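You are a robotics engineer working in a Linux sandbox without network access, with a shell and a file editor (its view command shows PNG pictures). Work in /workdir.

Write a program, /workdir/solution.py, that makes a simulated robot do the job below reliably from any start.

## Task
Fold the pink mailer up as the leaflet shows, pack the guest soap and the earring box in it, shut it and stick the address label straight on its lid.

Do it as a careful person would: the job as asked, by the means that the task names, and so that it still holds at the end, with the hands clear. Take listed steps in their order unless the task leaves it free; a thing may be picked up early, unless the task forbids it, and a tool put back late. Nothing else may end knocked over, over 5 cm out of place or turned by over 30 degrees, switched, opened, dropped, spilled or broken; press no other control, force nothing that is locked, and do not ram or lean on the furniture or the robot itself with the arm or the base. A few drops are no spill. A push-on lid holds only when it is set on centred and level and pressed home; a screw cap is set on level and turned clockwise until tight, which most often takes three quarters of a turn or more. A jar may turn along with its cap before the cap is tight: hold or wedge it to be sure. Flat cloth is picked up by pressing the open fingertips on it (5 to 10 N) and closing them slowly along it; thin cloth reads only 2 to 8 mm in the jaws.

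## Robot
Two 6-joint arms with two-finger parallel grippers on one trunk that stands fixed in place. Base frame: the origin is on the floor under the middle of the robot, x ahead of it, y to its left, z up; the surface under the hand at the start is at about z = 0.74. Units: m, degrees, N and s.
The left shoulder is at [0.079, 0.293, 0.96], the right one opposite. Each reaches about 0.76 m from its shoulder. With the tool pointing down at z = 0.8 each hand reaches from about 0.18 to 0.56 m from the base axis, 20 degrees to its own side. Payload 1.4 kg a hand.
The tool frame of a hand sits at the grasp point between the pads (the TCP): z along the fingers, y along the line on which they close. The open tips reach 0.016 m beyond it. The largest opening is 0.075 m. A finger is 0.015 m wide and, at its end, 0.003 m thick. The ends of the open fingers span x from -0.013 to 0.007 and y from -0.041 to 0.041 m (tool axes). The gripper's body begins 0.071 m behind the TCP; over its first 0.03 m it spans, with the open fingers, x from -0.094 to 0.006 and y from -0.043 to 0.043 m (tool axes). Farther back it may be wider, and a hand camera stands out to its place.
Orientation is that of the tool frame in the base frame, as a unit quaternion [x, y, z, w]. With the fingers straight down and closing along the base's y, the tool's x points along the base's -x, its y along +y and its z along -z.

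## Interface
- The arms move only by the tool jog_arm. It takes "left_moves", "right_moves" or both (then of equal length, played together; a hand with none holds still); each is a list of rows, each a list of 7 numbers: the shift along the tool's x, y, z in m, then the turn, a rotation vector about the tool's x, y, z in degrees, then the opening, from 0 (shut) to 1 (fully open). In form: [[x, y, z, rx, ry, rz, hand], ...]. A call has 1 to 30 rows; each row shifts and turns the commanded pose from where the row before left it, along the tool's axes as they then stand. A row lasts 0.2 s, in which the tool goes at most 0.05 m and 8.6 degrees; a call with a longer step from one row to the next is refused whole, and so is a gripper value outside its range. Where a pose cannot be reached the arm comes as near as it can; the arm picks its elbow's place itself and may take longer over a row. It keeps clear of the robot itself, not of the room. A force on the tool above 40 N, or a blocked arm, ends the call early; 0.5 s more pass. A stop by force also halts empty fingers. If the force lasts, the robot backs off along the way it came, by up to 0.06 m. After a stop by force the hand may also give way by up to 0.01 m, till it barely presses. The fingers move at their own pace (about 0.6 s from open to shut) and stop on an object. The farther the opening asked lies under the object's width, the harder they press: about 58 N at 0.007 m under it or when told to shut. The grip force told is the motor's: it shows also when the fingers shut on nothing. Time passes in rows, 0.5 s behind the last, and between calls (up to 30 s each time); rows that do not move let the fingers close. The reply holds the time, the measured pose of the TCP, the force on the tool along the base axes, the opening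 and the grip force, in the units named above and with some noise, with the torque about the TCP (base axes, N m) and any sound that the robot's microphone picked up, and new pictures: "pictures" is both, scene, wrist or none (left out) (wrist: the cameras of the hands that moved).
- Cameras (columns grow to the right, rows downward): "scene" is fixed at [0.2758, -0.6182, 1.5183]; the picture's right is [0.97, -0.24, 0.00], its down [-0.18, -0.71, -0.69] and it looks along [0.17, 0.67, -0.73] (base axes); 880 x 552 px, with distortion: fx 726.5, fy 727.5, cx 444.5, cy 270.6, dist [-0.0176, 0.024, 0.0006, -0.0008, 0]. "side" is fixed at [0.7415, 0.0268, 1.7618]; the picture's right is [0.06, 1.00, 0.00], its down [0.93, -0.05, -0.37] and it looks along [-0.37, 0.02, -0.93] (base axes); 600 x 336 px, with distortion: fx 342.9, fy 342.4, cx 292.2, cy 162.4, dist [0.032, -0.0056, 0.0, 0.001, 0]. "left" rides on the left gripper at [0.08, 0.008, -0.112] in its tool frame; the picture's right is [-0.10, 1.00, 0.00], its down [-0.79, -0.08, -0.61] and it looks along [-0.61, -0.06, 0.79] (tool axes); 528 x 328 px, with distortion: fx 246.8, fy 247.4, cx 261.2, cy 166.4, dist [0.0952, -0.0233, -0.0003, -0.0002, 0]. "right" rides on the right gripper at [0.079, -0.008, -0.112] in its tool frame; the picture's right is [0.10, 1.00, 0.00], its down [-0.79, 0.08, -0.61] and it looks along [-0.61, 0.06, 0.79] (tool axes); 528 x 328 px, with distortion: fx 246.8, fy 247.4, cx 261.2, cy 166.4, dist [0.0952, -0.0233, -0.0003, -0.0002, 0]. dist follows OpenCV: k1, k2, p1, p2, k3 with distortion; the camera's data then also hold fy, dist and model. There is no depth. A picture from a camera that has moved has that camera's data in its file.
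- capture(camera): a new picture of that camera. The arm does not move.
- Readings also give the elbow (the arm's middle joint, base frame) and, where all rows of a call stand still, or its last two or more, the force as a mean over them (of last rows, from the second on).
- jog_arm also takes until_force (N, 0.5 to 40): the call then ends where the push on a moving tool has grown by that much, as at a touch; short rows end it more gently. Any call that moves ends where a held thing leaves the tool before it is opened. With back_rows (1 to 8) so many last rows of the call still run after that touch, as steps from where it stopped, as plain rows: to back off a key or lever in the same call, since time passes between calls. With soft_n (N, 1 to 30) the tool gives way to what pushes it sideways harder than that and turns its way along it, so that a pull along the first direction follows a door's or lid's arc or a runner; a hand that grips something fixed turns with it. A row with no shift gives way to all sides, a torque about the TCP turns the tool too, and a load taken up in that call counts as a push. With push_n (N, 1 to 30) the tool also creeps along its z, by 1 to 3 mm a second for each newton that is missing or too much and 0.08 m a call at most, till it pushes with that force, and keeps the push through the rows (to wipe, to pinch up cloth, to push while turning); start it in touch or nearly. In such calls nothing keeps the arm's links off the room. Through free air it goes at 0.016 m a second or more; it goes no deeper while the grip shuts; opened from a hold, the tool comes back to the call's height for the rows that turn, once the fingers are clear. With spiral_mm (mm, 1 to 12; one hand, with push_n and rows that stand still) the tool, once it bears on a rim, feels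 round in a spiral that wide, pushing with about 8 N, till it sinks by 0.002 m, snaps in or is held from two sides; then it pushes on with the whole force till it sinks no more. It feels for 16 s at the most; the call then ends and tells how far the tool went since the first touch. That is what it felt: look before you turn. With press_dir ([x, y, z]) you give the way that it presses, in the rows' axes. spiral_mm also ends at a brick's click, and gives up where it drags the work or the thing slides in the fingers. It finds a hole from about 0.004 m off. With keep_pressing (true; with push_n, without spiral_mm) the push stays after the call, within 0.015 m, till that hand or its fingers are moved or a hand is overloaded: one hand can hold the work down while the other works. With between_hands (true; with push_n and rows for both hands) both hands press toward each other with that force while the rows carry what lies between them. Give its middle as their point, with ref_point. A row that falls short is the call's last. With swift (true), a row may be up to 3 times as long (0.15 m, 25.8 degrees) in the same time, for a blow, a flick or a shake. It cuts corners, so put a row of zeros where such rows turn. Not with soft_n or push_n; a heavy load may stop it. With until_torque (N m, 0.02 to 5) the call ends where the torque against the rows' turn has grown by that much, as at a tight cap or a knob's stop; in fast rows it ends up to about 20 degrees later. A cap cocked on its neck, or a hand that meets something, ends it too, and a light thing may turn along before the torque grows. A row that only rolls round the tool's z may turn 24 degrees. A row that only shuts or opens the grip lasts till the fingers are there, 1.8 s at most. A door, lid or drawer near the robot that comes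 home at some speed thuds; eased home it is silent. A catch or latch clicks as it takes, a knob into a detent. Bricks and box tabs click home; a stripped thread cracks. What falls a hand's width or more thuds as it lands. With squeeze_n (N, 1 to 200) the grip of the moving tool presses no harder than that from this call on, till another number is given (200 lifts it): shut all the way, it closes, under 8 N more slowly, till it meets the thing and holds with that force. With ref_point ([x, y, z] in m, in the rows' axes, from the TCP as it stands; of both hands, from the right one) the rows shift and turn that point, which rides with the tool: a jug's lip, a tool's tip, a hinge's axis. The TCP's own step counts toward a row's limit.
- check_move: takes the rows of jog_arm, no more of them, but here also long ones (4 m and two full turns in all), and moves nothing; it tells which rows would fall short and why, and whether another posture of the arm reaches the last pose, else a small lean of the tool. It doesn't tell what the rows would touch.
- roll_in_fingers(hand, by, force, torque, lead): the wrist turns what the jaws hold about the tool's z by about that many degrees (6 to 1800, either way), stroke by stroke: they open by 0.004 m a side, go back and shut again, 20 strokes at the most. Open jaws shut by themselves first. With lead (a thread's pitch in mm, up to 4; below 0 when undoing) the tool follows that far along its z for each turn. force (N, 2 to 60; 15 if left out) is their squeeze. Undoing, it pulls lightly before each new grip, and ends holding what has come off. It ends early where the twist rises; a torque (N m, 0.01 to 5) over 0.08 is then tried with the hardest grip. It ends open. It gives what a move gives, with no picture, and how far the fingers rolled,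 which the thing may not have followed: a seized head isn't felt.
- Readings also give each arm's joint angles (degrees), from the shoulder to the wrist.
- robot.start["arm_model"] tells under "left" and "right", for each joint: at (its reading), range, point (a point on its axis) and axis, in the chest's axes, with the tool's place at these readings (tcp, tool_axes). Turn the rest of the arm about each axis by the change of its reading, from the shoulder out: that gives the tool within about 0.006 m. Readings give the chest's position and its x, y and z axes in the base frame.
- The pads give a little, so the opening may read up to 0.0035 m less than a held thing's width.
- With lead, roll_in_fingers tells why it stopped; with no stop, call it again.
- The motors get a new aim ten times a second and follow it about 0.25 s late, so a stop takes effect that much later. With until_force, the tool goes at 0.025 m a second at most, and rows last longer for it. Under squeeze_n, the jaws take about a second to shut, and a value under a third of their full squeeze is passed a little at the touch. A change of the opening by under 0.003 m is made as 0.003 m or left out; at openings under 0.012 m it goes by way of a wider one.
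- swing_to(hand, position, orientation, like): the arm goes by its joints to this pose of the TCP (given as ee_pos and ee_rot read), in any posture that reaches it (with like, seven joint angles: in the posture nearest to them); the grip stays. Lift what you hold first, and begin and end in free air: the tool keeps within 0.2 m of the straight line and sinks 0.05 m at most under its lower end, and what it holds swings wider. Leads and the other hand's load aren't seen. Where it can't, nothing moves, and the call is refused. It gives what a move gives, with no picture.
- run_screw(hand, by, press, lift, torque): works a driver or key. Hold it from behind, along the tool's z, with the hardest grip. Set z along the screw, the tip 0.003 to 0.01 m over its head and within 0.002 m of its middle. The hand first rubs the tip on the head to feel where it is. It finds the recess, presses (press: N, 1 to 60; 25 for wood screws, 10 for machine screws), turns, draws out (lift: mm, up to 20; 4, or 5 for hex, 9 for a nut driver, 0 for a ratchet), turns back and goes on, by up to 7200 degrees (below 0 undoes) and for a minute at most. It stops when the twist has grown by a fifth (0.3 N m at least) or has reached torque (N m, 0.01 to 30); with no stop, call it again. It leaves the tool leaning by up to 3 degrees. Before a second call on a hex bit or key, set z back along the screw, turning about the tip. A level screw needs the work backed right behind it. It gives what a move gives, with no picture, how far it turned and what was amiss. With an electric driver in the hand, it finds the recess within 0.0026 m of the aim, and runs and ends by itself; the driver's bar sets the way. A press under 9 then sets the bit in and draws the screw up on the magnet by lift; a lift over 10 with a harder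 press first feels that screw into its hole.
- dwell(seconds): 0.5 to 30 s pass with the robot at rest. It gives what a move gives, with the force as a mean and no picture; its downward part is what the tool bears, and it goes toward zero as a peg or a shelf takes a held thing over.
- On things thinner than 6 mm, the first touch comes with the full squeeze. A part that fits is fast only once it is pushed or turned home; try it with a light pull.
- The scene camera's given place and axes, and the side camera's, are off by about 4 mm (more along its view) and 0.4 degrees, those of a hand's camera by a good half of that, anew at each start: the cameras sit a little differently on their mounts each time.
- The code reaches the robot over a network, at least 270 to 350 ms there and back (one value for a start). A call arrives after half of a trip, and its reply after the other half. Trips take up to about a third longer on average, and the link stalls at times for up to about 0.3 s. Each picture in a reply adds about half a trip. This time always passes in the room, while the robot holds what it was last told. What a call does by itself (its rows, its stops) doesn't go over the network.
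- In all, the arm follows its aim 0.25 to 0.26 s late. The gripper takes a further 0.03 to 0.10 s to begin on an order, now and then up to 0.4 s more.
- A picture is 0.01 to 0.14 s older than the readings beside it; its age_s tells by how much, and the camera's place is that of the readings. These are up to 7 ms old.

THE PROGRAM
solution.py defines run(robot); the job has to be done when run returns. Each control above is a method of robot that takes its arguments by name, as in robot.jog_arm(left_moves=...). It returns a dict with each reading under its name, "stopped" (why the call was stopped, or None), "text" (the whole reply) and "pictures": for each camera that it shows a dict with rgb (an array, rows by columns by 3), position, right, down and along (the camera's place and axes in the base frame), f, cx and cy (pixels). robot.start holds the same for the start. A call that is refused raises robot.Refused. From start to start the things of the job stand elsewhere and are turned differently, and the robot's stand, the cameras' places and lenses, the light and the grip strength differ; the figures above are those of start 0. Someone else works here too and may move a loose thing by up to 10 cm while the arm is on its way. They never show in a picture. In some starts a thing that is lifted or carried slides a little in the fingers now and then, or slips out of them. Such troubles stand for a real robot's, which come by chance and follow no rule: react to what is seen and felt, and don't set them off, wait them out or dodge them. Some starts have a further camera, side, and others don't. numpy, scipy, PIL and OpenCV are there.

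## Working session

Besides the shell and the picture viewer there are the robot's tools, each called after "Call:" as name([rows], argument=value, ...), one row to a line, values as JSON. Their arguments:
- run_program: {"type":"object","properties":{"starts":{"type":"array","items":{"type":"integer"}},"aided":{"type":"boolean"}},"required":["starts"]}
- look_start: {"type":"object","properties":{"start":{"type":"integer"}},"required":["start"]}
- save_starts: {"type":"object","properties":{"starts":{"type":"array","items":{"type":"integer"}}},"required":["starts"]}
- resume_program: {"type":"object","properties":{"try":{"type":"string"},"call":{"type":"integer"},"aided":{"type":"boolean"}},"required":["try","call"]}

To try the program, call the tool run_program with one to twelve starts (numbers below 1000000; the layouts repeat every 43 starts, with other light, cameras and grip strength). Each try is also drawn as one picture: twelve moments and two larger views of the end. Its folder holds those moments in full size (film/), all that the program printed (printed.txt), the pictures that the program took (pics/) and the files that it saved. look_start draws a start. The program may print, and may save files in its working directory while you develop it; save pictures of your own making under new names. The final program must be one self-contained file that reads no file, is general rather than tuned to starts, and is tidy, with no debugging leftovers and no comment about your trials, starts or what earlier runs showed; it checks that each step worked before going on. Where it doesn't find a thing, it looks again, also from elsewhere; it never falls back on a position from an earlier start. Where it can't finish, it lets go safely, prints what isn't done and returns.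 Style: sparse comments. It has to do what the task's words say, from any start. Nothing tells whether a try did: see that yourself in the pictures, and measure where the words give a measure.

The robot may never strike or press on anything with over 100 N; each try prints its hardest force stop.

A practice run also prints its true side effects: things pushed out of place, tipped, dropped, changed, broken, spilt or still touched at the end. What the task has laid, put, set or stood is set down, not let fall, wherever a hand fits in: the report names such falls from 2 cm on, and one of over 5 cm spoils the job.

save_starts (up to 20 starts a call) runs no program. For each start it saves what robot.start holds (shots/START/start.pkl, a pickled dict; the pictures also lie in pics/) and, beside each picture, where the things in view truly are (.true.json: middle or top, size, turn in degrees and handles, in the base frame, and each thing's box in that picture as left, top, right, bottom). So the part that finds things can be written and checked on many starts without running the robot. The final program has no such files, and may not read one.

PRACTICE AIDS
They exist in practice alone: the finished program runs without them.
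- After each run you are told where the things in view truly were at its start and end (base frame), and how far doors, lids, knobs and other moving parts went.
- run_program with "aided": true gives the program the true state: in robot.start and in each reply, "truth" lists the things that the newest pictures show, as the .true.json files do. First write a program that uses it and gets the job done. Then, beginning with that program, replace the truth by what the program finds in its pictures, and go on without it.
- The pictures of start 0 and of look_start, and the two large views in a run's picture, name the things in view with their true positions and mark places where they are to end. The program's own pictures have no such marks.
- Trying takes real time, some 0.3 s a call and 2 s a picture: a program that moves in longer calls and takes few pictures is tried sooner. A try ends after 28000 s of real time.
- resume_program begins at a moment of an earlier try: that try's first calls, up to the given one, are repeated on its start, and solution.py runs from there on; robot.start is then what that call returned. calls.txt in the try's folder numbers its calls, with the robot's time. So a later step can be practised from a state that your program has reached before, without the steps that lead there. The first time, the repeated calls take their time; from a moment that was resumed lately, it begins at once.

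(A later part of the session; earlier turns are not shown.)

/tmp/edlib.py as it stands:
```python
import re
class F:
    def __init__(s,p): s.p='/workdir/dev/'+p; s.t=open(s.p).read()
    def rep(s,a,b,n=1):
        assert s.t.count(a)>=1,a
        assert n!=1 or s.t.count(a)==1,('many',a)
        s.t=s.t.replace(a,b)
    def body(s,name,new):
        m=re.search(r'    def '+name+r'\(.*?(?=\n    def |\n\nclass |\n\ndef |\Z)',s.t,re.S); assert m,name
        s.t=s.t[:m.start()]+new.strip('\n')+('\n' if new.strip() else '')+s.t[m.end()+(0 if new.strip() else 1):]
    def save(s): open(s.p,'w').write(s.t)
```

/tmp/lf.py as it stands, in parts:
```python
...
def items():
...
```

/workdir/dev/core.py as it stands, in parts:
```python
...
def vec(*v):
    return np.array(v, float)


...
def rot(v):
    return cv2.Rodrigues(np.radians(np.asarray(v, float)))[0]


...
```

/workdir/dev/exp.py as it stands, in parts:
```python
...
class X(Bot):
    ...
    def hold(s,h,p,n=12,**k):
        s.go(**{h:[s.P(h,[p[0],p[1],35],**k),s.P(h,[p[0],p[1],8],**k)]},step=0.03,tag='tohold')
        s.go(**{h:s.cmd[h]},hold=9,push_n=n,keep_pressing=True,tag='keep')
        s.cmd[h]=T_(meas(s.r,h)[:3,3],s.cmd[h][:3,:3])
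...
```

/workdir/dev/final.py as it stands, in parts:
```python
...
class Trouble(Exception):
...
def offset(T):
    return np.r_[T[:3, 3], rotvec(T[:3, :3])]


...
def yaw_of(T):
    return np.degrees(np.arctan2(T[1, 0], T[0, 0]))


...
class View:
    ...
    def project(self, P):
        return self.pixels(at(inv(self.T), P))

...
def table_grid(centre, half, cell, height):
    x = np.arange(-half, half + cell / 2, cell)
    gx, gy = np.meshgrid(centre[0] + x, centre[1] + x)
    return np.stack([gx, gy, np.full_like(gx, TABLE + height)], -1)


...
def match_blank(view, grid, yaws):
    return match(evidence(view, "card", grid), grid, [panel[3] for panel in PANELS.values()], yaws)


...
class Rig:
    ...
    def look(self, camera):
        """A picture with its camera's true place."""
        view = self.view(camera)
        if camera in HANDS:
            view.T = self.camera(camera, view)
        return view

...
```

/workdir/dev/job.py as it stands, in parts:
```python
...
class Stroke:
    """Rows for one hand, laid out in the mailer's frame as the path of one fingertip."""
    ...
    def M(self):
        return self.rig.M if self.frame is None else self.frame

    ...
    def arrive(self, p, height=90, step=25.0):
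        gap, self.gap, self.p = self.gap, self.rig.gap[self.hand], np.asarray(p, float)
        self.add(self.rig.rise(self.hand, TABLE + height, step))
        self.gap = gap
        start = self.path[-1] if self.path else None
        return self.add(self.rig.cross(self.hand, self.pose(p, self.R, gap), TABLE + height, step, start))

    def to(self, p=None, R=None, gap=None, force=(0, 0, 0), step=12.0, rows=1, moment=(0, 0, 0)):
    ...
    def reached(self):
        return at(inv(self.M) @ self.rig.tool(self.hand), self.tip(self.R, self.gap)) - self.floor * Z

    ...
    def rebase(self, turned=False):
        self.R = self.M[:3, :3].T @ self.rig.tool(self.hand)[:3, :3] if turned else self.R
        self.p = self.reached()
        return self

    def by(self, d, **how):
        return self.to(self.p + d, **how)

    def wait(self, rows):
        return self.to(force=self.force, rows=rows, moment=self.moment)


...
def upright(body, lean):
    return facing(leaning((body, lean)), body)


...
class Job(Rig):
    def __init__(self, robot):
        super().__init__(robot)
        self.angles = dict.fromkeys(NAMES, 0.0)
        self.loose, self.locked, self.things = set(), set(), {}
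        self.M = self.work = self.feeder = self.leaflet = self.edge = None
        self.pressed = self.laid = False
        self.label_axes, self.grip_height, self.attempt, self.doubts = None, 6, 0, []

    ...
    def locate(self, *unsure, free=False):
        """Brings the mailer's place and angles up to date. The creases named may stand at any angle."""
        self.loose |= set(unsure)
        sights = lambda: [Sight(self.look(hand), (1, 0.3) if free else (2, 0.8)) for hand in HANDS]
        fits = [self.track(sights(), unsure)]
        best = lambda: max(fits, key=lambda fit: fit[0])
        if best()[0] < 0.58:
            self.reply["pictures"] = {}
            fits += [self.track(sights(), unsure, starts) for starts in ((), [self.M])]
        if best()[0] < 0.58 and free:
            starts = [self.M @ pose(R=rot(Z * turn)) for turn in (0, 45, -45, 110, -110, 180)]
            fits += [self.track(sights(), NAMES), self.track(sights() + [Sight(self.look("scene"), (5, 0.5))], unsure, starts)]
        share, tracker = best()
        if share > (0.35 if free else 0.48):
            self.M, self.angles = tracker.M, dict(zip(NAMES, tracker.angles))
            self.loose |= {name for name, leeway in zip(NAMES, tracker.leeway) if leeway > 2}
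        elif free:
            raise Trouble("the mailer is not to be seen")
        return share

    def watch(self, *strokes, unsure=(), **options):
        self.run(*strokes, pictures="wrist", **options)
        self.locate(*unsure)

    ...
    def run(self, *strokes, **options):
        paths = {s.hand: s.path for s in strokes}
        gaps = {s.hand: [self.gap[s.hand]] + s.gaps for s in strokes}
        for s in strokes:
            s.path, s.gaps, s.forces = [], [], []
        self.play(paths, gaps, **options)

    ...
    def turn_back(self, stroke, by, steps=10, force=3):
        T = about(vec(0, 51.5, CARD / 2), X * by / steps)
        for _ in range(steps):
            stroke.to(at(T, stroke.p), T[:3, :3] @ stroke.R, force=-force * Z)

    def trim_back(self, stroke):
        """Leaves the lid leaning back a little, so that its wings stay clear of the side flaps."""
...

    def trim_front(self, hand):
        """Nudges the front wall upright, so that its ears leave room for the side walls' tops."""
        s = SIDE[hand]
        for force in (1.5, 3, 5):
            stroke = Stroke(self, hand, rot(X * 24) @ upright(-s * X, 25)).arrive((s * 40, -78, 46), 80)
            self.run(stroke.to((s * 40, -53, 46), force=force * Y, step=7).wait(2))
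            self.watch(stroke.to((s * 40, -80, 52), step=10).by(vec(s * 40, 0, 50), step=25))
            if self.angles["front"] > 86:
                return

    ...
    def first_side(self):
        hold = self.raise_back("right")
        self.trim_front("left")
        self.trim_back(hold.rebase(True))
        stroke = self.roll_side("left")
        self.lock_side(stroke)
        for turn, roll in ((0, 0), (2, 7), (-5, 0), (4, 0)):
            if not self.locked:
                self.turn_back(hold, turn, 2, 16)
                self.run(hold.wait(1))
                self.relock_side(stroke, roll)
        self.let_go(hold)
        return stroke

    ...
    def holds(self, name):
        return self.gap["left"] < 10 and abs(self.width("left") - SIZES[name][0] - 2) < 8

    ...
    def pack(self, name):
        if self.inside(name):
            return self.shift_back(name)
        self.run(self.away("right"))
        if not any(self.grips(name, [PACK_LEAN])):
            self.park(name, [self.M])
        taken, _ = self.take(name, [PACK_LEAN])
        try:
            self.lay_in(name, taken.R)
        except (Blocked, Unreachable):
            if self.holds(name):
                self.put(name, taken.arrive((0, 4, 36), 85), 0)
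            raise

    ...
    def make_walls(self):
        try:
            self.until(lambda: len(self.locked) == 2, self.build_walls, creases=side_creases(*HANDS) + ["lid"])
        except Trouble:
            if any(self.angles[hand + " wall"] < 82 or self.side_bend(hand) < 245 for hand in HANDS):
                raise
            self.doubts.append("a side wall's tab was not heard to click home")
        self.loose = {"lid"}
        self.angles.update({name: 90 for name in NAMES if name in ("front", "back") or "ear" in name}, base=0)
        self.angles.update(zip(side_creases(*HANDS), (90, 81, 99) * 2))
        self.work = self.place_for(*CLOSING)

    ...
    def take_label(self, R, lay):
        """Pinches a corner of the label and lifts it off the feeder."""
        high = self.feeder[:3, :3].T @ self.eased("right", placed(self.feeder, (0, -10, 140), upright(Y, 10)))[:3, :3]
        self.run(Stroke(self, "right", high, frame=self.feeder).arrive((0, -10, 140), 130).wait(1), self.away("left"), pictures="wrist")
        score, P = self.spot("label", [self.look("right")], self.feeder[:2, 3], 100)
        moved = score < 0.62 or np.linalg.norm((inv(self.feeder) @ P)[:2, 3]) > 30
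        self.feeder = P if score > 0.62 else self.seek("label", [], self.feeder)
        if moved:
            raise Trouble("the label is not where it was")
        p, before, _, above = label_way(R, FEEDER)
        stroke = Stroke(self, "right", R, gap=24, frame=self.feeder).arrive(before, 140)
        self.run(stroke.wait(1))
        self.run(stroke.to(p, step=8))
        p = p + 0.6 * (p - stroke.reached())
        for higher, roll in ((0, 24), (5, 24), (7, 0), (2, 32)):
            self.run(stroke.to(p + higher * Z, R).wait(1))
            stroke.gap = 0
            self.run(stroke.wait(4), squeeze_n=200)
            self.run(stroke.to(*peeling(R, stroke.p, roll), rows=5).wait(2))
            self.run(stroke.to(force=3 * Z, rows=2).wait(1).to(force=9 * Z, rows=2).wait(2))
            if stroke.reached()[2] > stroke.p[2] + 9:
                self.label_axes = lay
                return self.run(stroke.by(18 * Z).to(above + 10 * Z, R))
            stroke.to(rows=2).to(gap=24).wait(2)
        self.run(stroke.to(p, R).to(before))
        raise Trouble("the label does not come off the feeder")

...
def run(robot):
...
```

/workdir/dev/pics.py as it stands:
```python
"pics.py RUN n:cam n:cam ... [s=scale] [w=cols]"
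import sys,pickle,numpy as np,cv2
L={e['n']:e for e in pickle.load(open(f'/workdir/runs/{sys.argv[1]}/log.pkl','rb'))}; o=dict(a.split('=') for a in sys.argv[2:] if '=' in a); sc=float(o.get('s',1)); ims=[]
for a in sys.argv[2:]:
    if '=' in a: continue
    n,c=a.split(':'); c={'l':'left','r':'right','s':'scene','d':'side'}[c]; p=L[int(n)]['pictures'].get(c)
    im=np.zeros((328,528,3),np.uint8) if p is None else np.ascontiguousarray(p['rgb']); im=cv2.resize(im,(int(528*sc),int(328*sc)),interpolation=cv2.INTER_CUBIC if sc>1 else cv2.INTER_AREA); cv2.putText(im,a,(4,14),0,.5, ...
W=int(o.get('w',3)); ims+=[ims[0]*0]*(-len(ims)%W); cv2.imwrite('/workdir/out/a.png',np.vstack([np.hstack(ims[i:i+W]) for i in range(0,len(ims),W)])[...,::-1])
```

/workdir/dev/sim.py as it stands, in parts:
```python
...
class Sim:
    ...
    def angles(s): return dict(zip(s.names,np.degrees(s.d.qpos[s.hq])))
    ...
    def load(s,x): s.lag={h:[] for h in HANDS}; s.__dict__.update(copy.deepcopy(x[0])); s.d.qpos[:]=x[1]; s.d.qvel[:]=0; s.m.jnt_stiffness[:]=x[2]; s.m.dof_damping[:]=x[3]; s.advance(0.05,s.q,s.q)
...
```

```bash
cd /workdir; python3 - <<'E'
import sys; sys.path.insert(0,'/tmp')
from edlib import *
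f=F('job.py')
f.rep('''            self.run(stroke.to(force=3 * Z, rows=2).wait(1).to(force=9 * Z, rows=2).wait(2))
            if stroke.reached()[2] > stroke.p[2] + 9:
                self.label_axes = lay
                return self.run(stroke.by(18 * Z).to(above + 10 * Z, R))
''','''            height = stroke.reached()[2]
            self.run(stroke.to(force=3 * Z, rows=2).wait(1).by(4 * Z, force=9 * Z, rows=2).wait(2))
            if stroke.reached()[2] > height + 7:
                self.label_axes = lay
                return self.run(stroke.by(14 * Z).to(above + 10 * Z, R))
''')
f.body('trim_front','''    def trim_front(self, hold):
        """Nudges the front wall upright, so that its ears leave room for the side walls' tops."""
        for force in (1.5, 3, 3, 5):
            stroke = Stroke(self, "left", rot(X * 24) @ upright(X, 25)).arrive((-40, -78, 46), 80)
            self.run(stroke.to((-40, -53, 46), force=force * Y, step=7).wait(2))
            self.watch(stroke.to((-40, -80, 52), step=10).by(vec(-40, 0, 50), step=25))
            if self.angles["front"] > 86:
                return
            if self.angles["front"] < 83 and self.angles["back"] > 76:
                # The fingers that hold the back wall may stand in a front ear's way.
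                self.turn_back(hold.rebase(True), -8, 2, 14)
                self.angles["back"] -= 6
                self.watch(hold.wait(1))
''')
f.rep('''        self.trim_front("left")
        self.trim_back(hold.rebase(True))
''','''        self.trim_back(hold.rebase(True))
        self.trim_front(hold)
        self.trim_back(hold.rebase(True))
''')
f.rep('''        if share > (0.35 if free else 0.48):
''','''        self.lost = 0 if share > (0.35 if free else 0.48) else self.lost + 1
        if not self.lost:
''')
f.rep('''        elif free:
            raise Trouble("the mailer is not to be seen")''','''        elif free or self.lost > 1:
            raise Trouble("the mailer is not to be seen")''')
f.rep('''self.label_axes, self.grip_height, self.attempt, self.doubts = None, 6, 0, []''','''self.label_axes, self.grip_height, self.attempt, self.lost, self.doubts = None, 6, 0, 0, []''')
f.rep('''        except (Blocked, Unreachable):
            if self.holds(name):''','''        except Trouble:
            if self.holds(name):''')
f.save()
E
grep -n "def trim_front" -A18 dev/job.py | head -24; python3 dev/show.py 060_start193 | grep -B14 -A8 "not to be seen" | cut -c1-200;  python3 dev/show.py 060_start186 | grep -B22 -A14 "did not fold" | cut -c1-200
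```

```text
567:    def trim_front(self, hold):
568-        """Nudges the front wall upright, so that its ears leave room for the side walls' tops."""
569-        for force in (1.5, 3, 3, 5):
570-            stroke = Stroke(self, "left", rot(X * 24) @ upright(X, 25)).arrive((-40, -78, 46), 80)
571-            self.run(stroke.to((-40, -53, 46), force=force * Y, step=7).wait(2))
572-            self.watch(stroke.to((-40, -80, 52), step=10).by(vec(-40, 0, 50), step=25))
573-            if self.angles["front"] > 86:
574-                return
575-            if self.angles["front"] < 83 and self.angles["back"] > 76:
576-                # The fingers that hold the back wall may stand in a front ear's way.
577-                self.turn_back(hold.rebase(True), -8, 2, 14)
578-                self.angles["back"] -= 6
579-                self.watch(hold.wait(1))
580-
581-    def roll_side(self, hand):
582-        """Scoops a side flap up and turns its inner wall over the ears, down into the box."""
583-        s = SIDE[hand]
584-        crease, R = Crease((s * 93.3, 18), -s * X, 61), upright(Y, 48)
585-        low, self.clicks = np.clip(self.angles[hand + " wall"] - 9, 4, 40), 0
38 107s slide:1061 l[100 163 3] F[0 1 11] w0 r[-53 -76 2] F[-2 0 10] w0 M(-3,8,0) 
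39 111s watch:248 l[99 164 2] F[-13 4 7] w0 r[-45 -79 2] F[7 -1 13] w0 M(-10,10,16)  | see 0.89 0.2s [ 2  0 -1]
42 114s slide:1080 l[137 131 13] F[1 -1 -3] w0 r[-60 -71 14] F[0 -1 -3] w0 M(-5,7,1) 
43 118s retreat:298 l[-15 206 165] F[3 -1 1] w0 r[-63 -196 164] F[3 0 0] w0 M(-5,7,1)  | seeF 0.90 0.0s [2 0 0]
44 122s slide:1061 l[38 232 2] F[-2 0 10] w0 r[45 -78 2] F[4 2 12] w0 M(-5,7,1) 
45 127s watch:248 l[44 234 4] F[-12 -1 9] w0 r[49 -73 2] F[4 4 12] w0 M(-4,6,11)  | see 0.80 0.0s [-4  2 -2]
46 130s watch:248 l[30 232 2] F[0 6 12] w0 r[51 -71 2] F[5 5 11] w0 M(-13,-2,22)  | see 0.81 0.2s [-4  1 -2]
49 133s slide:1080 l[115 210 14] F[1 0 -1] w0 r[36 -84 14] F[3 4 -2] w0 M(-3,2,3) 
50 137s retreat:298 l[-124 166 165] F[2 0 -2] w0 r[51 -200 162] F[3 2 1] w0 M(-3,2,3)  | seeF 0.90 0.0s [ 1  1 -1]
51 141s slide:1061 l[-111 157 3] F[-1 0 10] w0 r[105 -76 2] F[1 2 12] w0 M(-8,3,1) 
52 144s watch:248 l[-97 167 4] F[-4 -6 6] w0 r[111 -67 1] F[4 6 11] w0 M(-3,5,7)  | see 0.90 0.0s [-2 -1 -1]
53 148s watch:248 l[-94 175 5] F[-3 -2 7] w0 r[111 -69 2] F[4 6 14] w0 M(-2,1,9)  | see 0.88 0.0s [ 0  0 -1]
54 151s slide:1080 l[-78 175 14] F[2 4 -2] w0 r[95 -87 14] F[-1 4 -2] w0 M(-7,-2,2) 
55 154s retreat:298 M(-7,-2,2)  | seeF 0.00 4.3s [ 0 -1 -1]
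TROUBLE the mailer is not to be seen ['arrange:1215', 'until:1184', 'clear:319', 'locate:43']
## FAILED arrange
59 162s retreat:298 M(-7,-2,2)  | seeF 0.91 0.0s [-1  0 -1]
60 166s slide:1061 l[-185 -8 3] F[0 -1 7] w0 r[183 -4 2] F[0 -1 10] w0 M(-6,-2,1) 
61 168s watch:248 l[-184 15 4] F[-1 -4 1] w0 r[184 6 2] F[1 6 10] w0 M(-1,-10,9)  | see 0.89 0.0s [-2 -1 -1]
62 170s slide:1080 l[-183 45 16] F[1 0 -2] w0 r[182 -12 13] F[0 0 -3] w0 M(-4,-3,1) 
63 174s retreat:298 M(-4,-3,1)  | seeF 0.92 0.0s [0 0 0]
## arrange 174s [396.7   5.3] -82 [402.  10.]
64 175s retreat:298 M(-6,-4,1)  | seeF 0.92 0.0s [0 0 0]
170 520s fold_tuck:729 l[-64 53 108] F[-1 -2 -1] w2 r[27 26 198] F[2 6 1] w0 M(-5,4,-3) soap(-35,3,12,86,t0) box(26,-0,12,-96,t0) L=3 LWg=3 T=25
171 522s fold_tuck:729 l[-64 53 107] F[-2 -3 1] w2 r[27 24 197] F[2 8 3] w0 M(-5,4,-3) soap(-36,2,12,86,t0) T=27
172 524s fold_tuck:737 l[-63 53 107] F[0 -6 -1] w2 r[20 19 176] F[0 1 8] w0 M(-5,4,-2) soap(-35,2,12,87,t0) box(26,-0,12,-95,t0) T=73
173 527s fold_tuck:740 l[-63 53 107] F[-1 2 -1] w2 r[28 9 149] F[-1 -1 5] w0 M(-3,6,0) soap(-34,3,12,89,t0) box(28,3,12,-93,t0) T=119
174 530s fold_tuck:742 l[-63 53 107] F[-1 2 0] w2 r[24 4 238] F[-1 1 -2] w0 M(-3,6,0) L=1 T=64
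175 534s leave:714 l[-147 52 154] F[0 0 -2] w43 M(-3,6,0) LWg=1
176 537s retreat:298 M(-3,6,0)  | seeF 0.81 0.7s [1 0 0]
177 543s watch:248 l[-64 50 108] F[1 -6 0] w2 M(-6,7,1,t1) soap(-38,3,13,91,t1) box(24,4,13,-92,t1)  | see 0.70 0.0s [ 5 -1  1]
179 550s fold_wing:758 l[-64 49 108] F[-2 4 -1] w2 r[62 42 110] F[1 1 1] w48 M(-6,7,1) soap(-38,3,12,90,t0) box(24,2,12,-92,t0) L=3 RWg=128
180 553s fold_wing:760 l[-65 50 108] F[-4 0 0] w2 r[53 43 108] F[8 -4 5] w5 M(-9,6,0) soap(-40,2,12,89,t0) box(22,2,12,-93,t0) RWg=172
181 557s leave:714 l[-146 45 152] F[0 0 -3] w44 M(-12,7,-1) soap(-43,4,13,88,t0) box(18,3,12,-94,t0) B=91 | see 0.69 0.1s [-2  2  2]
184 564s fold_wing:758 l[-62 42 110] F[-1 -2 2] w48 r[50 48 110] F[2 -3 2] w5 M(-13,15,-2,t1) soap(-45,10,13,87,t1) box(18,8,13,-95,t1) LWg=126
185 567s fold_wing:760 l[-55 46 109] F[-7 -5 4] w6 r[50 43 109] F[4 1 0] w5 M(-11,6,0) soap(-42,1,12,90,t0) box(20,0,12,-93,t0) LWg=172
186 571s leave:714 r[152 33 111] F[-2 4 -1] w50 M(-5,8,3) soap(-37,1,12,92,t0) box(26,4,12,-90,t0) RWg=103 | see 0.70 0.1s [ 2  4 -1] RWg:93/103
189 576s leave:714 l[-153 30 109] F[0 4 -2] w52 M(-5,5,1) soap(-37,-1,12,90,t0) box(26,-1,12,-92,t0) LWg=102
190 579s retreat:298 M(-5,5,1)  | seeF 0.88 0.6s [-1  0  0] LWg:72/102
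191 587s fold_wing:758 r[60 45 111] F[0 -1 0] w48 M(-9,11,3) soap(-40,4,12,93,t0) box(22,6,12,-90,t0) F=90 L=0 RWg=121
192 589s fold_wing:760 r[51 48 110] F[1 -3 2] w4 M(-20,11,-1) soap(-51,5,12,88,t0) box(11,3,12,-94,t0) RWg=172
193 593s leave:714 r[150 34 113] F[-1 5 -1] w53 M(-22,12,-0) soap(-52,6,12,90,t0) box(10,5,12,-93,t0) RWg=104
194 599s fold_wing:758 r[58 45 114] F[0 1 1] w48 M(-22,13,-0) RWg=109
195 602s fold_wing:760 r[50 47 110] F[1 -4 1] w3 M(-32,11,-3) soap(-62,6,13,87,t0) box(-0,3,13,-96,t0) RWg=172
196 606s leave:714 r[150 34 112] F[-1 5 -2] w53 M(-32,11,-2) soap(-62,6,12,88,t0) box(-0,3,12,-96,t0) RWg=104
TROUBLE a wing did not fold ['fold_wings:772', 'hold_lid:691', 'fold_wing:767']
197 609s retreat:298 M(-32,11,-2)  | seeF 0.76 0.6s [ 0 -1  0]
198 613s slide:1061 l[-97 -16 51] F[-9 -6 4] w0 r[103 -18 51] F[10 -6 8] w0 M(-4,11,1) soap(-34,4,12,91,t0) box(30,4,12,-92,t0) 
199 616s watch:248 l[-101 -11 52] F[-8 5 2] w0 r[98 -14 51] F[3 2 3] w0 M(-7,16,-0) soap(-39,10,12,90,t0) box(24,9,12,-93,t0) LBE=91 LFE=91 | see 0.82 0.0s [ 0 -2  0]
200 618s slide:1080 l[-115 -22 48] F[2 3 -1] w0 r[116 -21 50] F[-3 3 -2] w0 M(-6,8,1) 
201 621s retreat:298 M(-6,8,1)  | seeF 0.88 0.0s [-1  0  1]
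202 626s watch:248 l[-176 -85 198] F[0 -1 -3] w0 r[88 -27 78] F[2 -2 1] w0 M(-5,6,-0)  | see 0.95 0.0s [-2 -2  1]
203 628s pin_wall:787 r[84 -26 67] F[6 -3 11] w0 M(-8,9,-0) soap(-38,3,12,90,t0) box(25,2,12,-93,t0) RI=94 RT=86
204 630s pin_wall:788 r[85 -27 65] F[1 0 12] w0 M(-8,9,-0) box(24,2,12,-93,t0) RI=88 RT=91
205 635s watch:248 l[29 33 142] F[2 1 5] w56 M(-8,9,-0) L=7 T=116 | see 0.65 0.4s [ 1 -2  0] RT:81/92 RI:99/87
207 638s shut_lid:835 l[30 8 117] F[1 4 3] w56 r[87 -28 64] F[2 0 13] w0 M(-7,8,1) L=28 RI=85 RT=94
208 646s shut_lid:841 l[32 -21 81] F[-3 -2 4] w43 r[86 -28 65] F[1 2 15] w0 M(-7,8,1) L=65
209 651s shut_lid:846 l[34 -29 70] F[-1 2 5] w63 r[87 -26 65] F[1 -1 14] w0 M(-6,11,-0) soap(-37,4,12,90,t0) box(26,3,12,-93,t0) L=86 T=93
210 660s shut_lid:847 l[34 -29 70] F[-1 2 5] w63 r[86 -26 65] F[0 -1 14] w0 M(-6,11,-0) 
211 664s shut_lid:849 l[-6 -56 177] F[1 0 -2] w62 M(-6,11,-0) 
```

```bash
cd /workdir; python3 dev/pics.py 060_start193 55:l 55:r 56:l 57:r 59:l 59:r s=1.0; sed -n '/^class Sight/,/^class Tracker/p' dev/core.py; sed -n '/^class View/,/^def trial_angles/p' dev/core.py | head -60; grep -n "def locate" -A22 dev/first.py
```

```text
class Sight:
    """A picture prepared for following the mailer. Its camera may be off by spread (mm, degrees)."""

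    def __init__(self, view, spread):
        self.view, self.T, self.spread = view, view.T, np.repeat(spread, 3)
        self.near = view.T[2, 3] < TABLE + 500
        outer = (view.red - view.pink + 0.12 * view.light) / 0.15
        self.layers = cv2.merge([np.clip(view.card / 0.12, -1, 1), outer, view.light / 0.3, view.shown])
        cell = 6
        coarse = cv2.blur(self.layers, (3, 3))[cell // 2::cell, cell // 2::cell]
        u = np.stack(np.meshgrid(*(np.arange(n) * cell + cell // 2 for n in coarse.shape[1::-1])), -1)
        rays = cv2.undistortPoints(((u - view.centre) / view.focal).reshape(-1, 1, 2), np.eye(3), np.array(view.dist))[:, 0]
        card, _, _, shown = coarse.reshape(-1, 4).T
        self.rays, self.card = np.c_[rays, np.ones(len(rays))][shown > 0.8], card[shown > 0.8]

    def covered(self, frames):
        return first_hit(inv(self.T) @ frames, self.rays) >= 0

    def edges(self, frames, reach):
        """For the rim points in view: which, where, the way across the edge, its miss (px) and a weight."""
        frames = inv(self.T) @ frames
        F = frames[RIM_PANEL]
        rim = RIM.copy()
        rim[:, 0, 2] = eyes(frames)[1][RIM_PANEL]
        Q, along, outward = (rim @ F[:, :3, :3].swapaxes(1, 2)).swapaxes(0, 1)
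        Q = Q + F[:, :3, 3]
        across = np.cross(along, Q)
        across /= np.linalg.norm(across, axis=1)[:, None]
        slant = (across * outward).sum(1)
        across *= np.sign(slant)[:, None]
        u = self.view.pixels(Q)
        k = np.flatnonzero((abs(slant) > 0.2) & (Q[:, 2] > 40) & (abs(u - self.view.centre) < self.view.centre - 3).all(1))
        inside, outside = first_hit(frames, np.r_[Q[k] - 2 * outward[k], Q[k] + 5 * across[k]]).reshape(2, -1)
        alike = (outside >= 0) & ((frames[outside, :3, 2] * F[k, :3, 2]).sum(1) > 0.85)
        keep = (inside == RIM_PANEL[k]) & ~alike
        k, free = k[keep], outside[keep] < 0
        if not len(k):
            return k, Q[k], Q[k], np.zeros(0), np.zeros(0), 0
        Q, u = Q[k], u[k]
        scale = np.linalg.norm(Q, axis=1)[:, None] / self.view.focal[0]
        s = np.arange(-reach - 2.0, reach + 2.1)
        line = (u[:, None] + (self.view.pixels(Q + across[k] * scale) - u)[:, None] * s[:, None]).astype(np.float32)
        profile = cv2.remap(self.layers, line[..., 0], line[..., 1], cv2.INTER_LINEAR)
        inner, outer = (profile[:, :-4] + profile[:, 1:-3]) / 2, (profile[:, 3:-1] + profile[:, 4:]) / 2
        step = inner - outer
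        strength = np.maximum(step[..., 0] / 1.5, ~free[:, None] * np.tanh(np.hypot(step[..., 1], step[..., 2])) * 0.8)
        strength *= (inner[..., 0] > 0) * np.minimum(inner[..., 3], outer[..., 3])
        s = s[2:-2]
        best = (strength * (1 - 0.4 * abs(s) / reach)).argmax(1)
        peak = strength[np.arange(len(k)), best]
        w = np.clip(strength - 0.6 * peak[:, None], 0, None) * (abs(s - s[best, None]) < 3)
        miss = w @ s / (w.sum(1) + 1e-9)
        weight = np.clip(2.5 * peak - 0.6, 0, 1) * (abs(miss) < reach - 0.5)
        return k, Q, across[k] / scale, miss, weight, profile[..., 3].min(1).sum()


class Tracker:
class View:
    """A picture, with its colours taken relative to the flat card's (tint)."""

    def __init__(self, picture, tint=CARD_TINT):
        self.rgb = np.ascontiguousarray(picture["rgb"])
        axes = np.stack([picture["right"], picture["down"], picture["along"]], 1)
        self.T = pose(1000 * np.asarray(picture["position"]), Rotation.from_matrix(axes).as_matrix())
        self.focal = vec(picture["f"], picture.get("fy", picture["f"]))
        self.centre = vec(picture["cx"], picture["cy"])
        self.dist = list(picture.get("dist", [0.0] * 5))
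        self.log = np.log(cv2.GaussianBlur(self.rgb.astype(np.float32), (0, 0), 0.7) + 12) - np.float32(tint)
        self.light, green, blue = cv2.split(self.log)
        self.red, self.pink = self.light - green, blue - green
        self.magenta = self.red + 0.55 * self.pink + 0.15
        self.card = np.where(self.rgb[..., 0] > 247, np.maximum(self.magenta, self.pink + 0.12), self.magenta)
        self.shown = np.clip(np.maximum((self.light + 0.85) / 0.2, self.card / 0.05 - 0.6), 0, 1) * (self.rgb[..., 1] < 244)
        self.heeded = np.ones(self.shown.shape, np.float32)

    def colour(self, kind):
        """A picture that is above zero where it shows that kind of thing."""
        if kind == "card":
            return self.card
        if kind == "wood":
            return np.minimum(0.09 - abs(self.red + 0.12), -0.23 - self.pink)
        white = np.minimum(self.pink + 0.19, self.red + 0.42)
        if kind == "paper":
            return np.minimum(white, self.light + 0.75)
        if kind == "earring box":
            image = np.minimum(-0.33 - self.magenta, self.pink + 0.27)
        elif kind == "guest soap":
            image = np.minimum(np.maximum(-0.455 - self.pink, -0.245 - self.magenta), -0.22 - self.pink)
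        else:
            image = np.minimum(np.minimum(white, -0.06 - self.magenta), self.light + 0.45)
        return cv2.morphologyEx(image, cv2.MORPH_CLOSE, np.ones((7, 7), np.uint8))

    def marks(self, kind):
        """+1 on that kind of thing, -1 on anything else, 0 where it is too dark or bright to tell."""
        feeder = (kind == "label") & (self.pink - self.red > 0.26) & (self.light < -0.3)
        return np.where(self.colour(kind) > 0, 1, -np.maximum(self.shown, feeder)).astype(np.float32) * self.heeded

    def covered(self, corners):
        """1 inside the picture of a convex shape, 0 round it."""
        return cv2.fillConvexPoly(np.zeros_like(self.heeded), self.project(corners).astype(np.int32), 1)

    def pixels(self, P):
        """Projects points given in the camera's frame."""
        z = np.maximum(P[..., 2], 1e-3)
        x, y = P[..., 0] / z, P[..., 1] / z
        k1, k2, p1, p2, k3 = self.dist
        r2 = np.minimum(x * x + y * y, 2.2)
        g = 1 + r2 * (k1 + r2 * (k2 + r2 * k3))
        u = np.stack([x * g + 2 * p1 * x * y + p2 * (r2 + 2 * x * x),
                      y * g + 2 * p2 * x * y + p1 * (r2 + 2 * y * y)], -1)
        return np.clip(u * self.focal + self.centre, -1e4, 1e4)

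    def project(self, P):
        return self.pixels(at(inv(self.T), P))

    def sample(self, image, u):
        return map_coordinates(image, [u[..., 1], u[..., 0]], order=1, cval=np.nan)
25:    def locate(j,*unsure,free=False):
26-        if fake(j): j.loose|=set(unsure); return
27-        before=dict(j.angles); t0=time.process_time(); err=None
28-        j.share=0
29-        try: j.share=super().locate(*unsure,free=free)
30-        except Trouble as e: err=e
31-        p=j.robot; t=p.fresh.get('pink mailer'); out=f"   see{'F' if free else ''} {j.share:.2f} {time.process_time()-t0:.1f}s"
32-        A=truth_of({'truth':p.fresh.values()})[1]
33-        if t:
34-            M,A=true_state(t,A); M=j.bias@M; d=offset(inv(M)@j.M)[[0,1,5]]; out+=f' {np.round(d).astype(int)}'
35-            if j.HELP and (np.hypot(*d[:2])>9 or abs(d[2])>5): j.M=M; out+=' HELPED'; err=None
36-        else: A.pop('back',0)
37-        for n,a in A.items():
38-            e=j.angles[n]-a
39-            if abs(e)>(4 if n in('back','lid','front') else 8):
40-                out+=f" {short(n) if n!='base' else 'R'}:{j.angles[n]:.0f}/{a:.0f}"
41-                if j.HELP and abs(e)>20 and (n in unsure or free and n in j.loose) and n!='base' and 'top' not in n and 'inner' not in n: j.angles[n]=a; out+='HELPED'
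42-        p.say(out); p.sights.append(dict(n=p.n,before=before,unsure=unsure,free=free,M=j.M,angles=dict(j.angles)))
43-        if err: raise err
44-    def seek(j,name,views,guess=None):
45-        if fake(j): return j.truth(name)
46-        return super().seek(name,views,guess)
47-    def inside(j,name):
```

View /workdir/out/a.png

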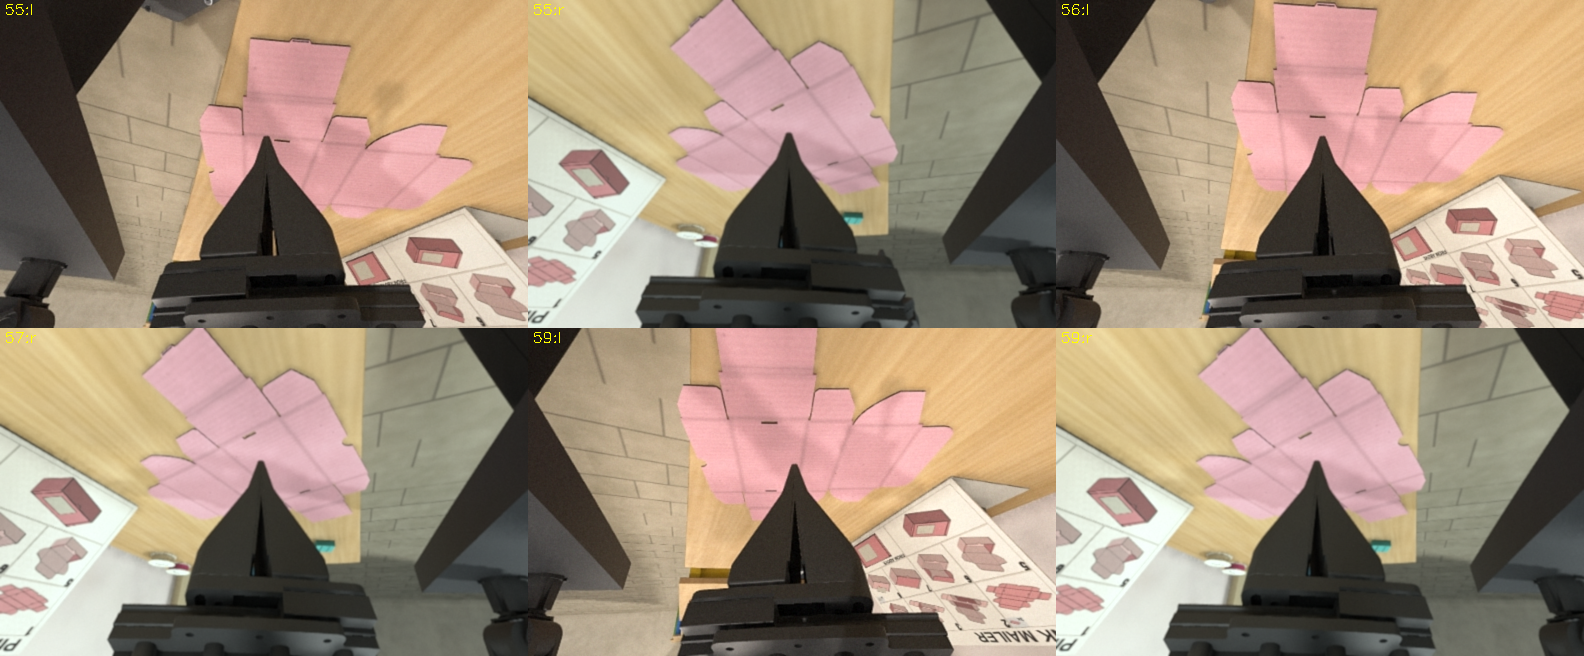

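```bash
cd /workdir; cat > /tmp/q.py <<'E'
import sys,pickle,glob; sys.path.insert(0,'/workdir/dev')
from first import *
d='/workdir/runs/060_start193'
L=pickle.load(open(f'{d}/log.pkl','rb')); S=pickle.load(open(f'{d}/states.pkl','rb'))
for e in L:
    if 53<=e['n']<=60:
        print(e['n'],e['tag'],e.get('clock'),e.get('left_ee_pos'),e.get('left_joint angles'),e.get('stopped'), [k for k in e if 'reach' in k], len(e.get('kw',{}).get('left_moves',[])))
        if e['n'] in(55,): print(np.round(np.array(e['kw']['left_moves'])*(1000,1000,1000,1,1,1,1),1)[-6:]); print(e.get('text','')[:600])
        print({k:(np.round(v['position'],3),v.get('age_s')) for k,v in e.get('pictures',{}).items()} if isinstance(e.get('pictures'),dict) else e.get('pictures'))
E
python3 /tmp/q.py; sed -n 50,62p runs/060_start193/calls.txt | cut -c1-200; ls runs/060_start193/pics | sed -n 1,400p | grep -E "^05[3-9]"
```

```text
53 watch:248 147.9 [0.5518, 0.1364, 0.7571] [19.0, 72.6, 0.0, 39.4, 65.0, 78.0, -68.3] None [] 12
{'right': (array([ 0.3, -0.2,  0.9]), 0.036), 'left': (array([0.6, 0.2, 0.8]), 0.026)}
54 slide:1080 150.8 [0.5468, 0.1365, 0.7676] [19.2, 80.8, 0.0, 20.6, 79.1, 78.1, -67.5] None [] 6
{}
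55 retreat:298 154.3 [0.3553, 0.2113, 0.9163] [13.7, 6.1, 0.0, 111.9, 51.3, 73.7, -46.4] None [] 13
[[ 14.9 -27.1 -16.3  -0.4  -1.   -4.4   0. ]
 [ 19.1 -29.9 -12.1  -0.3  -1.   -4.3   0. ]
 [ 23.4 -31.6  -7.5  -0.3  -1.1  -4.3   0. ]
 [ 27.6 -32.1  -2.6  -0.2  -1.1  -4.3   0. ]
 [ -0.    0.    0.    0.    0.    0.    0. ]
 [  0.   -0.   -0.    0.    0.    0.    0. ]]
clock: 154.3
left_ee_pos: [0.3553, 0.2113, 0.9163]
left_ee_rot: [0.505, 0.846, -0.109, 0.129]
left_contact_force: [0.9, -0.5, -2.0]
left_mean force: [0.16, -0.5, -1.11]
left_moment: [0.06, -0.03, -0.05]
left_width: 0.0
left_grasp_force: 36.2
left_joint angles: [13.7, 6.1, 0.0, 111.9, 51.3, 73.7, -46.4]
left_elbow: [0.1068, 0.2892, 1.2228]
right_ee_pos: [0.3629, -0.204, 0.9187]
right_ee_rot: [-0.522, 0.832, 0.101, 0.157]
right_contact_force: [3.1, 0.8, 0.3]
right_mean force: [3.99, 0.73, 0.42]
right_moment: [-0.1, 0.04, -0.01]
right_width: 0.0
right_grasp_force: 34.0
right_joint angles: [14.8, 
{'right': (array([ 0.3, -0.3,  1. ]), 0.017), 'left': (array([0.3, 0.3, 1. ]), 0.04)}
56 look:939 154.3 [0.3553, 0.2113, 0.9163] [13.7, 6.1, 0.0, 111.9, 51.3, 73.7, -46.4] None [] 0
{'left': (array([0.3, 0.3, 1. ]), 0.026)}
57 look:939 154.3 [0.3553, 0.2113, 0.9163] [13.7, 6.1, 0.0, 111.9, 51.3, 73.7, -46.4] None [] 0
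{'right': (array([ 0.3, -0.3,  1. ]), 0.045)}
58 look:939 154.3 [0.3553, 0.2113, 0.9163] [13.7, 6.1, 0.0, 111.9, 51.3, 73.7, -46.4] None [] 0
{'scene': (array([-0. , -1. ,  1.7]), 0.061)}
59 retreat:298 161.9 [0.3572, 0.2109, 0.9184] [13.7, 6.1, 0.0, 111.6, 51.3, 73.7, -46.4] None [] 3
{'right': (array([ 0.3, -0.3,  1. ]), 0.039), 'left': (array([0.3, 0.3, 1. ]), 0.029)}
60 slide:1061 165.9 [0.3403, 0.1887, 0.7578] [22.6, 29.9, 0.0, 121.5, 28.7, 78.3, -63.0] None [] 13
{}
50 137.0 s jog_arm
51 141.0 s jog_arm
52 144.3 s jog_arm
53 147.9 s jog_arm
54 150.8 s jog_arm
55 154.3 s jog_arm
56 155.0 s capture
57 155.6 s capture
58 158.9 s capture
59 161.9 s jog_arm
60 165.9 s jog_arm
61 168.0 s jog_arm
62 170.4 s jog_arm
054_left.json
054_left.png
054_right.json
054_right.png
056_left.json
056_left.png
057_right.json
057_right.png
059_left.json
059_left.png
059_right.json
059_right.png
```

```bash
cd /workdir; cat dev/pics.py | head -30; cat > /tmp/q.py <<'E'
import sys,pickle,glob; sys.path.insert(0,'/workdir/dev')
from first import *
d='/workdir/runs/060_start193'
L=pickle.load(open(f'{d}/log.pkl','rb')); S=pickle.load(open(f'{d}/states.pkl','rb'))
for e in L:
    if 53<=e['n']<=60:
        for k,v in e.get('pictures',{}).items(): print(e['n'],k,[round(float(x),3) for x in v['position']],[round(float(x),3) for x in v['along']],list(v)[:12])
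E
python3 /tmp/q.py; for f in runs/060_start193/pics/05[3-9]_left.json; do echo $f; python3 -c "
import json,sys; j=json.load(open('$f')); print(j['position'],j.get('along'),j.get('age_s'))"; done; python3 -c "
from PIL import Image
import glob
fs=sorted(glob.glob('/workdir/runs/060_start193/pics/05[3-9]_left.png')); print(fs)
ims=[Image.open(f) for f in fs]; W=sum(i.width for i in ims); o=Image.new('RGB',(W,ims[0].height)); x=0
for i in ims: o.paste(i,(x,0)); x+=i.width
o.save('/workdir/out/a.png')"
```

```text
"pics.py RUN n:cam n:cam ... [s=scale] [w=cols]"
import sys,pickle,numpy as np,cv2
L={e['n']:e for e in pickle.load(open(f'/workdir/runs/{sys.argv[1]}/log.pkl','rb'))}; o=dict(a.split('=') for a in sys.argv[2:] if '=' in a); sc=float(o.get('s',1)); ims=[]
for a in sys.argv[2:]:
    if '=' in a: continue
    n,c=a.split(':'); c={'l':'left','r':'right','s':'scene','d':'side'}[c]; p=L[int(n)]['pictures'].get(c)
    im=np.zeros((328,528,3),np.uint8) if p is None else np.ascontiguousarray(p['rgb']); im=cv2.resize(im,(int(528*sc),int(328*sc)),interpolation=cv2.INTER_CUBIC if sc>1 else cv2.INTER_AREA); cv2.putText(im,a,(4,14),0,.5,(255,255,0),1); ims.append(im)
W=int(o.get('w',3)); ims+=[ims[0]*0]*(-len(ims)%W); cv2.imwrite('/workdir/out/a.png',np.vstack([np.hstack(ims[i:i+W]) for i in range(0,len(ims),W)])[...,::-1])
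53 right [0.349, -0.213, 0.855] [-0.036, 0.743, -0.668] ['position', 'right', 'down', 'along', 'f', 'cx', 'cy', 'fy', 'dist', 'model', 'age_s', 'rgb']
53 left [0.558, 0.238, 0.849] [-0.048, -0.768, -0.639] ['position', 'right', 'down', 'along', 'f', 'cx', 'cy', 'fy', 'dist', 'model', 'age_s', 'rgb']
55 right [0.321, -0.31, 0.994] [0.315, 0.798, -0.515] ['position', 'right', 'down', 'along', 'f', 'cx', 'cy', 'fy', 'dist', 'model', 'age_s', 'rgb']
55 left [0.314, 0.317, 0.996] [0.311, -0.781, -0.541] ['position', 'right', 'down', 'along', 'f', 'cx', 'cy', 'fy', 'dist', 'model', 'age_s', 'rgb']
56 left [0.314, 0.317, 0.996] [0.311, -0.781, -0.541] ['position', 'right', 'down', 'along', 'f', 'cx', 'cy', 'fy', 'dist', 'model', 'age_s', 'rgb']
57 right [0.321, -0.31, 0.994] [0.315, 0.798, -0.514] ['position', 'right', 'down', 'along', 'f', 'cx', 'cy', 'fy', 'dist', 'model', 'age_s', 'rgb']
58 scene [-0.005, -0.983, 1.721] [0.393, 0.665, -0.636] ['position', 'right', 'down', 'along', 'f', 'cx', 'cy', 'fy', 'dist', 'model', 'age_s', 'rgb']
59 right [0.32, -0.31, 0.994] [0.315, 0.798, -0.514] ['position', 'right', 'down', 'along', 'f', 'cx', 'cy', 'fy', 'dist', 'model', 'age_s', 'rgb']
59 left [0.315, 0.316, 0.997] [0.314, -0.782, -0.537] ['position', 'right', 'down', 'along', 'f', 'cx', 'cy', 'fy', 'dist', 'model', 'age_s', 'rgb']
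runs/060_start193/pics/054_left.json
[0.5239, 0.2561, 0.8515] [-0.0889, -0.7386, -0.6683] 0.028
runs/060_start193/pics/056_left.json
[0.5239, 0.2561, 0.8515] [-0.0889, -0.7385, -0.6683] 0.034
runs/060_start193/pics/059_left.json
[0.3046, 0.3176, 0.9965] [0.3097, -0.7817, -0.5413] 0.031
['/workdir/runs/060_start193/pics/054_left.png', '/workdir/runs/060_start193/pics/056_left.png', '/workdir/runs/060_start193/pics/059_left.png']
```

View /workdir/out/a.png

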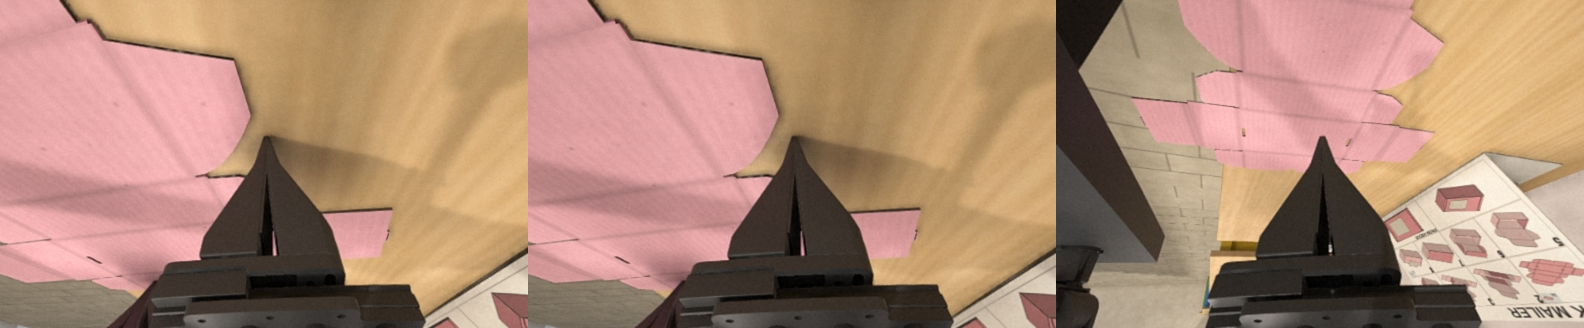

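```bash
cd /workdir; cat > /tmp/q.py <<'E'
import sys,pickle,glob; sys.path.insert(0,'/workdir/dev')
from first import *
d='/workdir/runs/060_start193'
L={e['n']:e for e in pickle.load(open(f'{d}/log.pkl','rb'))}; S=pickle.load(open(f'{d}/states.pkl','rb'))
st=pickle.loads(S[60]); j=Job.__new__(Job); j.__dict__.update(st)
for n in (55,56,59,63):
    j.reply=L[n] if n!=56 else dict(L[55],pictures=L[56]['pictures'])
    v=j.look('left'); M=j.M if n<60 else pickle.loads(S[64])['M']
    grid=table_grid(M[:2,3],330,5,CARD); _,M2=match_blank(v,grid,yaw_of(M)+np.arange(-30,31,3))
    T,info,good=v.fit(inv(v.T)@M2,OUTLINE,(22,14,8,5,3,3),[60]*3+[15]*3)
    print(n,good.sum(),np.round(offset(inv(v.T)@M@inv(T)),1),np.round((M@inv(T))[:3,3]),np.round(v.T[:3,3]))
print(np.round(np.array(L[55]['kw']['left_moves'])*(1000,1000,1000,1,1,1,1),1))
print(L[55]['text'][600:])
E
python3 /tmp/q.py
```

```text
55 71 [ 29.7 -77.7 -10.8  -4.6 -11.5  11.7] [337. 368. 932.] [323. 311. 993.]
56 292 [ 74.1 -16.4   0.8   1.5 -14.8   6.6] [391. 343. 980.] [323. 311. 993.]
59 288 [ 83.1  -0.7   4.   -1.  -13.4   8.7] [404. 335. 994.] [324. 311. 994.]
63 291 [-1.9  0.4 -0.3 -0.3 -0.   0.8] [309. 322. 995.] [311. 322. 995.]
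[[ -3.5  -2.6 -19.7  -1.1  -0.6   0.4   0. ]
 [ -3.7  -2.2 -19.7  -1.1  -0.6   0.4   0. ]
 [ -4.   -1.7 -19.7  -1.1  -0.6   0.4   0. ]
 [ -4.2  -1.3 -19.7  -1.1  -0.6   0.4   0. ]
 [ -4.4  -0.9 -19.6  -1.1  -0.6   0.4   0. ]
 [  7.8 -18.7 -22.9  -0.5  -1.   -4.4   0. ]
 [ 11.1 -23.4 -19.9  -0.4  -1.   -4.4   0. ]
 [ 14.9 -27.1 -16.3  -0.4  -1.   -4.4   0. ]
 [ 19.1 -29.9 -12.1  -0.3  -1.   -4.3   0. ]
 [ 23.4 -31.6  -7.5  -0.3  -1.1  -4.3   0. ]
 [ 27.6 -32.1  -2.6  -0.2  -1.1  -4.3   0. ]
 [ -0.    0.    0.    0.    0.    0.    0. ]
 [  0.   -0.   -0.    0.    0.    0.    0. ]]
4.9, 0.0, 113.0, 47.9, 73.7, -47.5]
right_elbow: [0.1011, -0.2891, 1.2229]
left joints allow a turn about the tool's z of: [70.0, -170.0]
right joints allow a turn about the tool's z of: [170.0, -70.0]
chest position: [0.0002, 0.0002, 0.9602]
chest axes: [[1.0, 0.0, 0.0], [0.0, 1.0, 0.0], [0.0, 0.0, 1.0]]
```

```bash
cd /workdir; cat > /tmp/q.py <<'E'
import sys,pickle,glob; sys.path.insert(0,'/workdir/dev')
from first import *
d='/workdir/runs/060_start193'
L={e['n']:e for e in pickle.load(open(f'{d}/log.pkl','rb'))}; S=pickle.load(open(f'{d}/states.pkl','rb'))
ims=[]
for n,k in ((50,51),(55,60),(56,60),(59,60),(63,64),(64,65)):
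    st=pickle.loads(S[k]); j=Job.__new__(Job); j.__dict__.update(st)
    j.reply=L[n] if n!=56 else dict(L[55],pictures=L[56]['pictures'])
    v=j.look('left'); im=v.rgb.copy()
    for u in v.project(at(j.M,OUTLINE[:,0])): cv2.circle(im,tuple(np.int32(u)),1,(0,0,255),-1)
    cv2.putText(im,f"{n} {j.M[:2,3].round()} {yaw_of(j.M):.0f}",(4,14),0,.5,(255,255,0),1); ims.append(im)
cv2.imwrite('/workdir/out/a.png',np.vstack([np.hstack(ims[:3]),np.hstack(ims[3:])])[...,::-1])
E
python3 /tmp/q.py; grep -n -A12 "^ *55 " runs/060_start193/log.txt | cut -c1-200 | head -30
```

```text
77:55 154s retreat:298 l[-203.4   14.4  163.9] F[ 1  1 -2] w0.0 r[184.2 -91.4 163. ] F[0 3 0] w0.0 M(-7,-2,2) F=0 LBE=0 LFE=0 LI=0 LT=0 LW=0 RBE=0 RFE=-0 RI=0 RT=0 RW=0
78-56 154s look:939 M(-7,-2,2) F=0 LBE=0 LFE=0 LI=0 LT=0 LW=0 LWg=0 RFE=-0 RI=0 RT=0 RW=0
79-57 154s look:939 M(-7,-2,2) F=0 LBE=0 LFE=0 LI=0 LT=0 LW=0 LWg=0 RFE=-0 RI=0 RT=0 RW=0
80-58 154s look:939 M(-7,-2,2) F=0 LBE=0 LFE=0 LI=0 LT=0 LW=0 LWg=0 RFE=-0 RI=0 RT=0 RW=0
81-   seeF 0.00 4.3s [ 0 -1 -1]
82-TROUBLE the mailer is not to be seen ['arrange:1215', 'until:1184', 'clear:319', 'locate:43']
83-## FAILED arrange
84-59 162s retreat:298 l[-202.5   16.1  166.1] F[ 0  1 -2] w0.0 r[184.1 -91.7 163. ] F[1 3 0] w0.0 M(-7,-2,2) F=0 LBE=0 LFE=0 LI=0 LT=0 LW=0 LWg=0 RFE=-0 RI=0 RT=0 RW=0
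85-   seeF 0.91 0.0s [-1  0 -1]
86-60 166s slide:1061 l[-185.2   -7.6    3.1] F[ 0 -1  7] w0.0 r[183.1  -4.5   1.8] F[ 0 -1 10] w0.0 M(-6,-2,1) LBE=0 LFE=0 LI=0 LT=0 LW=-0 RBE=0 RFE=-0 RI=0 RT=0 RW=-0 RWg=0
87-61 168s watch:248 l[-184.4   14.7    3.8] F[-1 -4  1] w0.0 r[184.    5.8   1.8] F[ 1  6 10] w0.0 M(-1,-10,9) LBE=0 LFE=0 LI=0 LT=-0 LW=0 LWg=0 RBE=0 RFE=0 RI=0 RT=-0 RW=-0
88-   see 0.89 0.0s [-2 -1 -1]
89-62 170s slide:1080 l[-183.2   45.4   16.5] F[ 1  0 -2] w0.0 r[182.4 -12.   13.4] F[ 0  0 -3] w0.0 M(-4,-3,1) LBE=0 LFE=0 LI=0 LT=-0 LW=0 LWg=0 RBE=0 RFE=0 RI=0 RT=-0 RW=0
```

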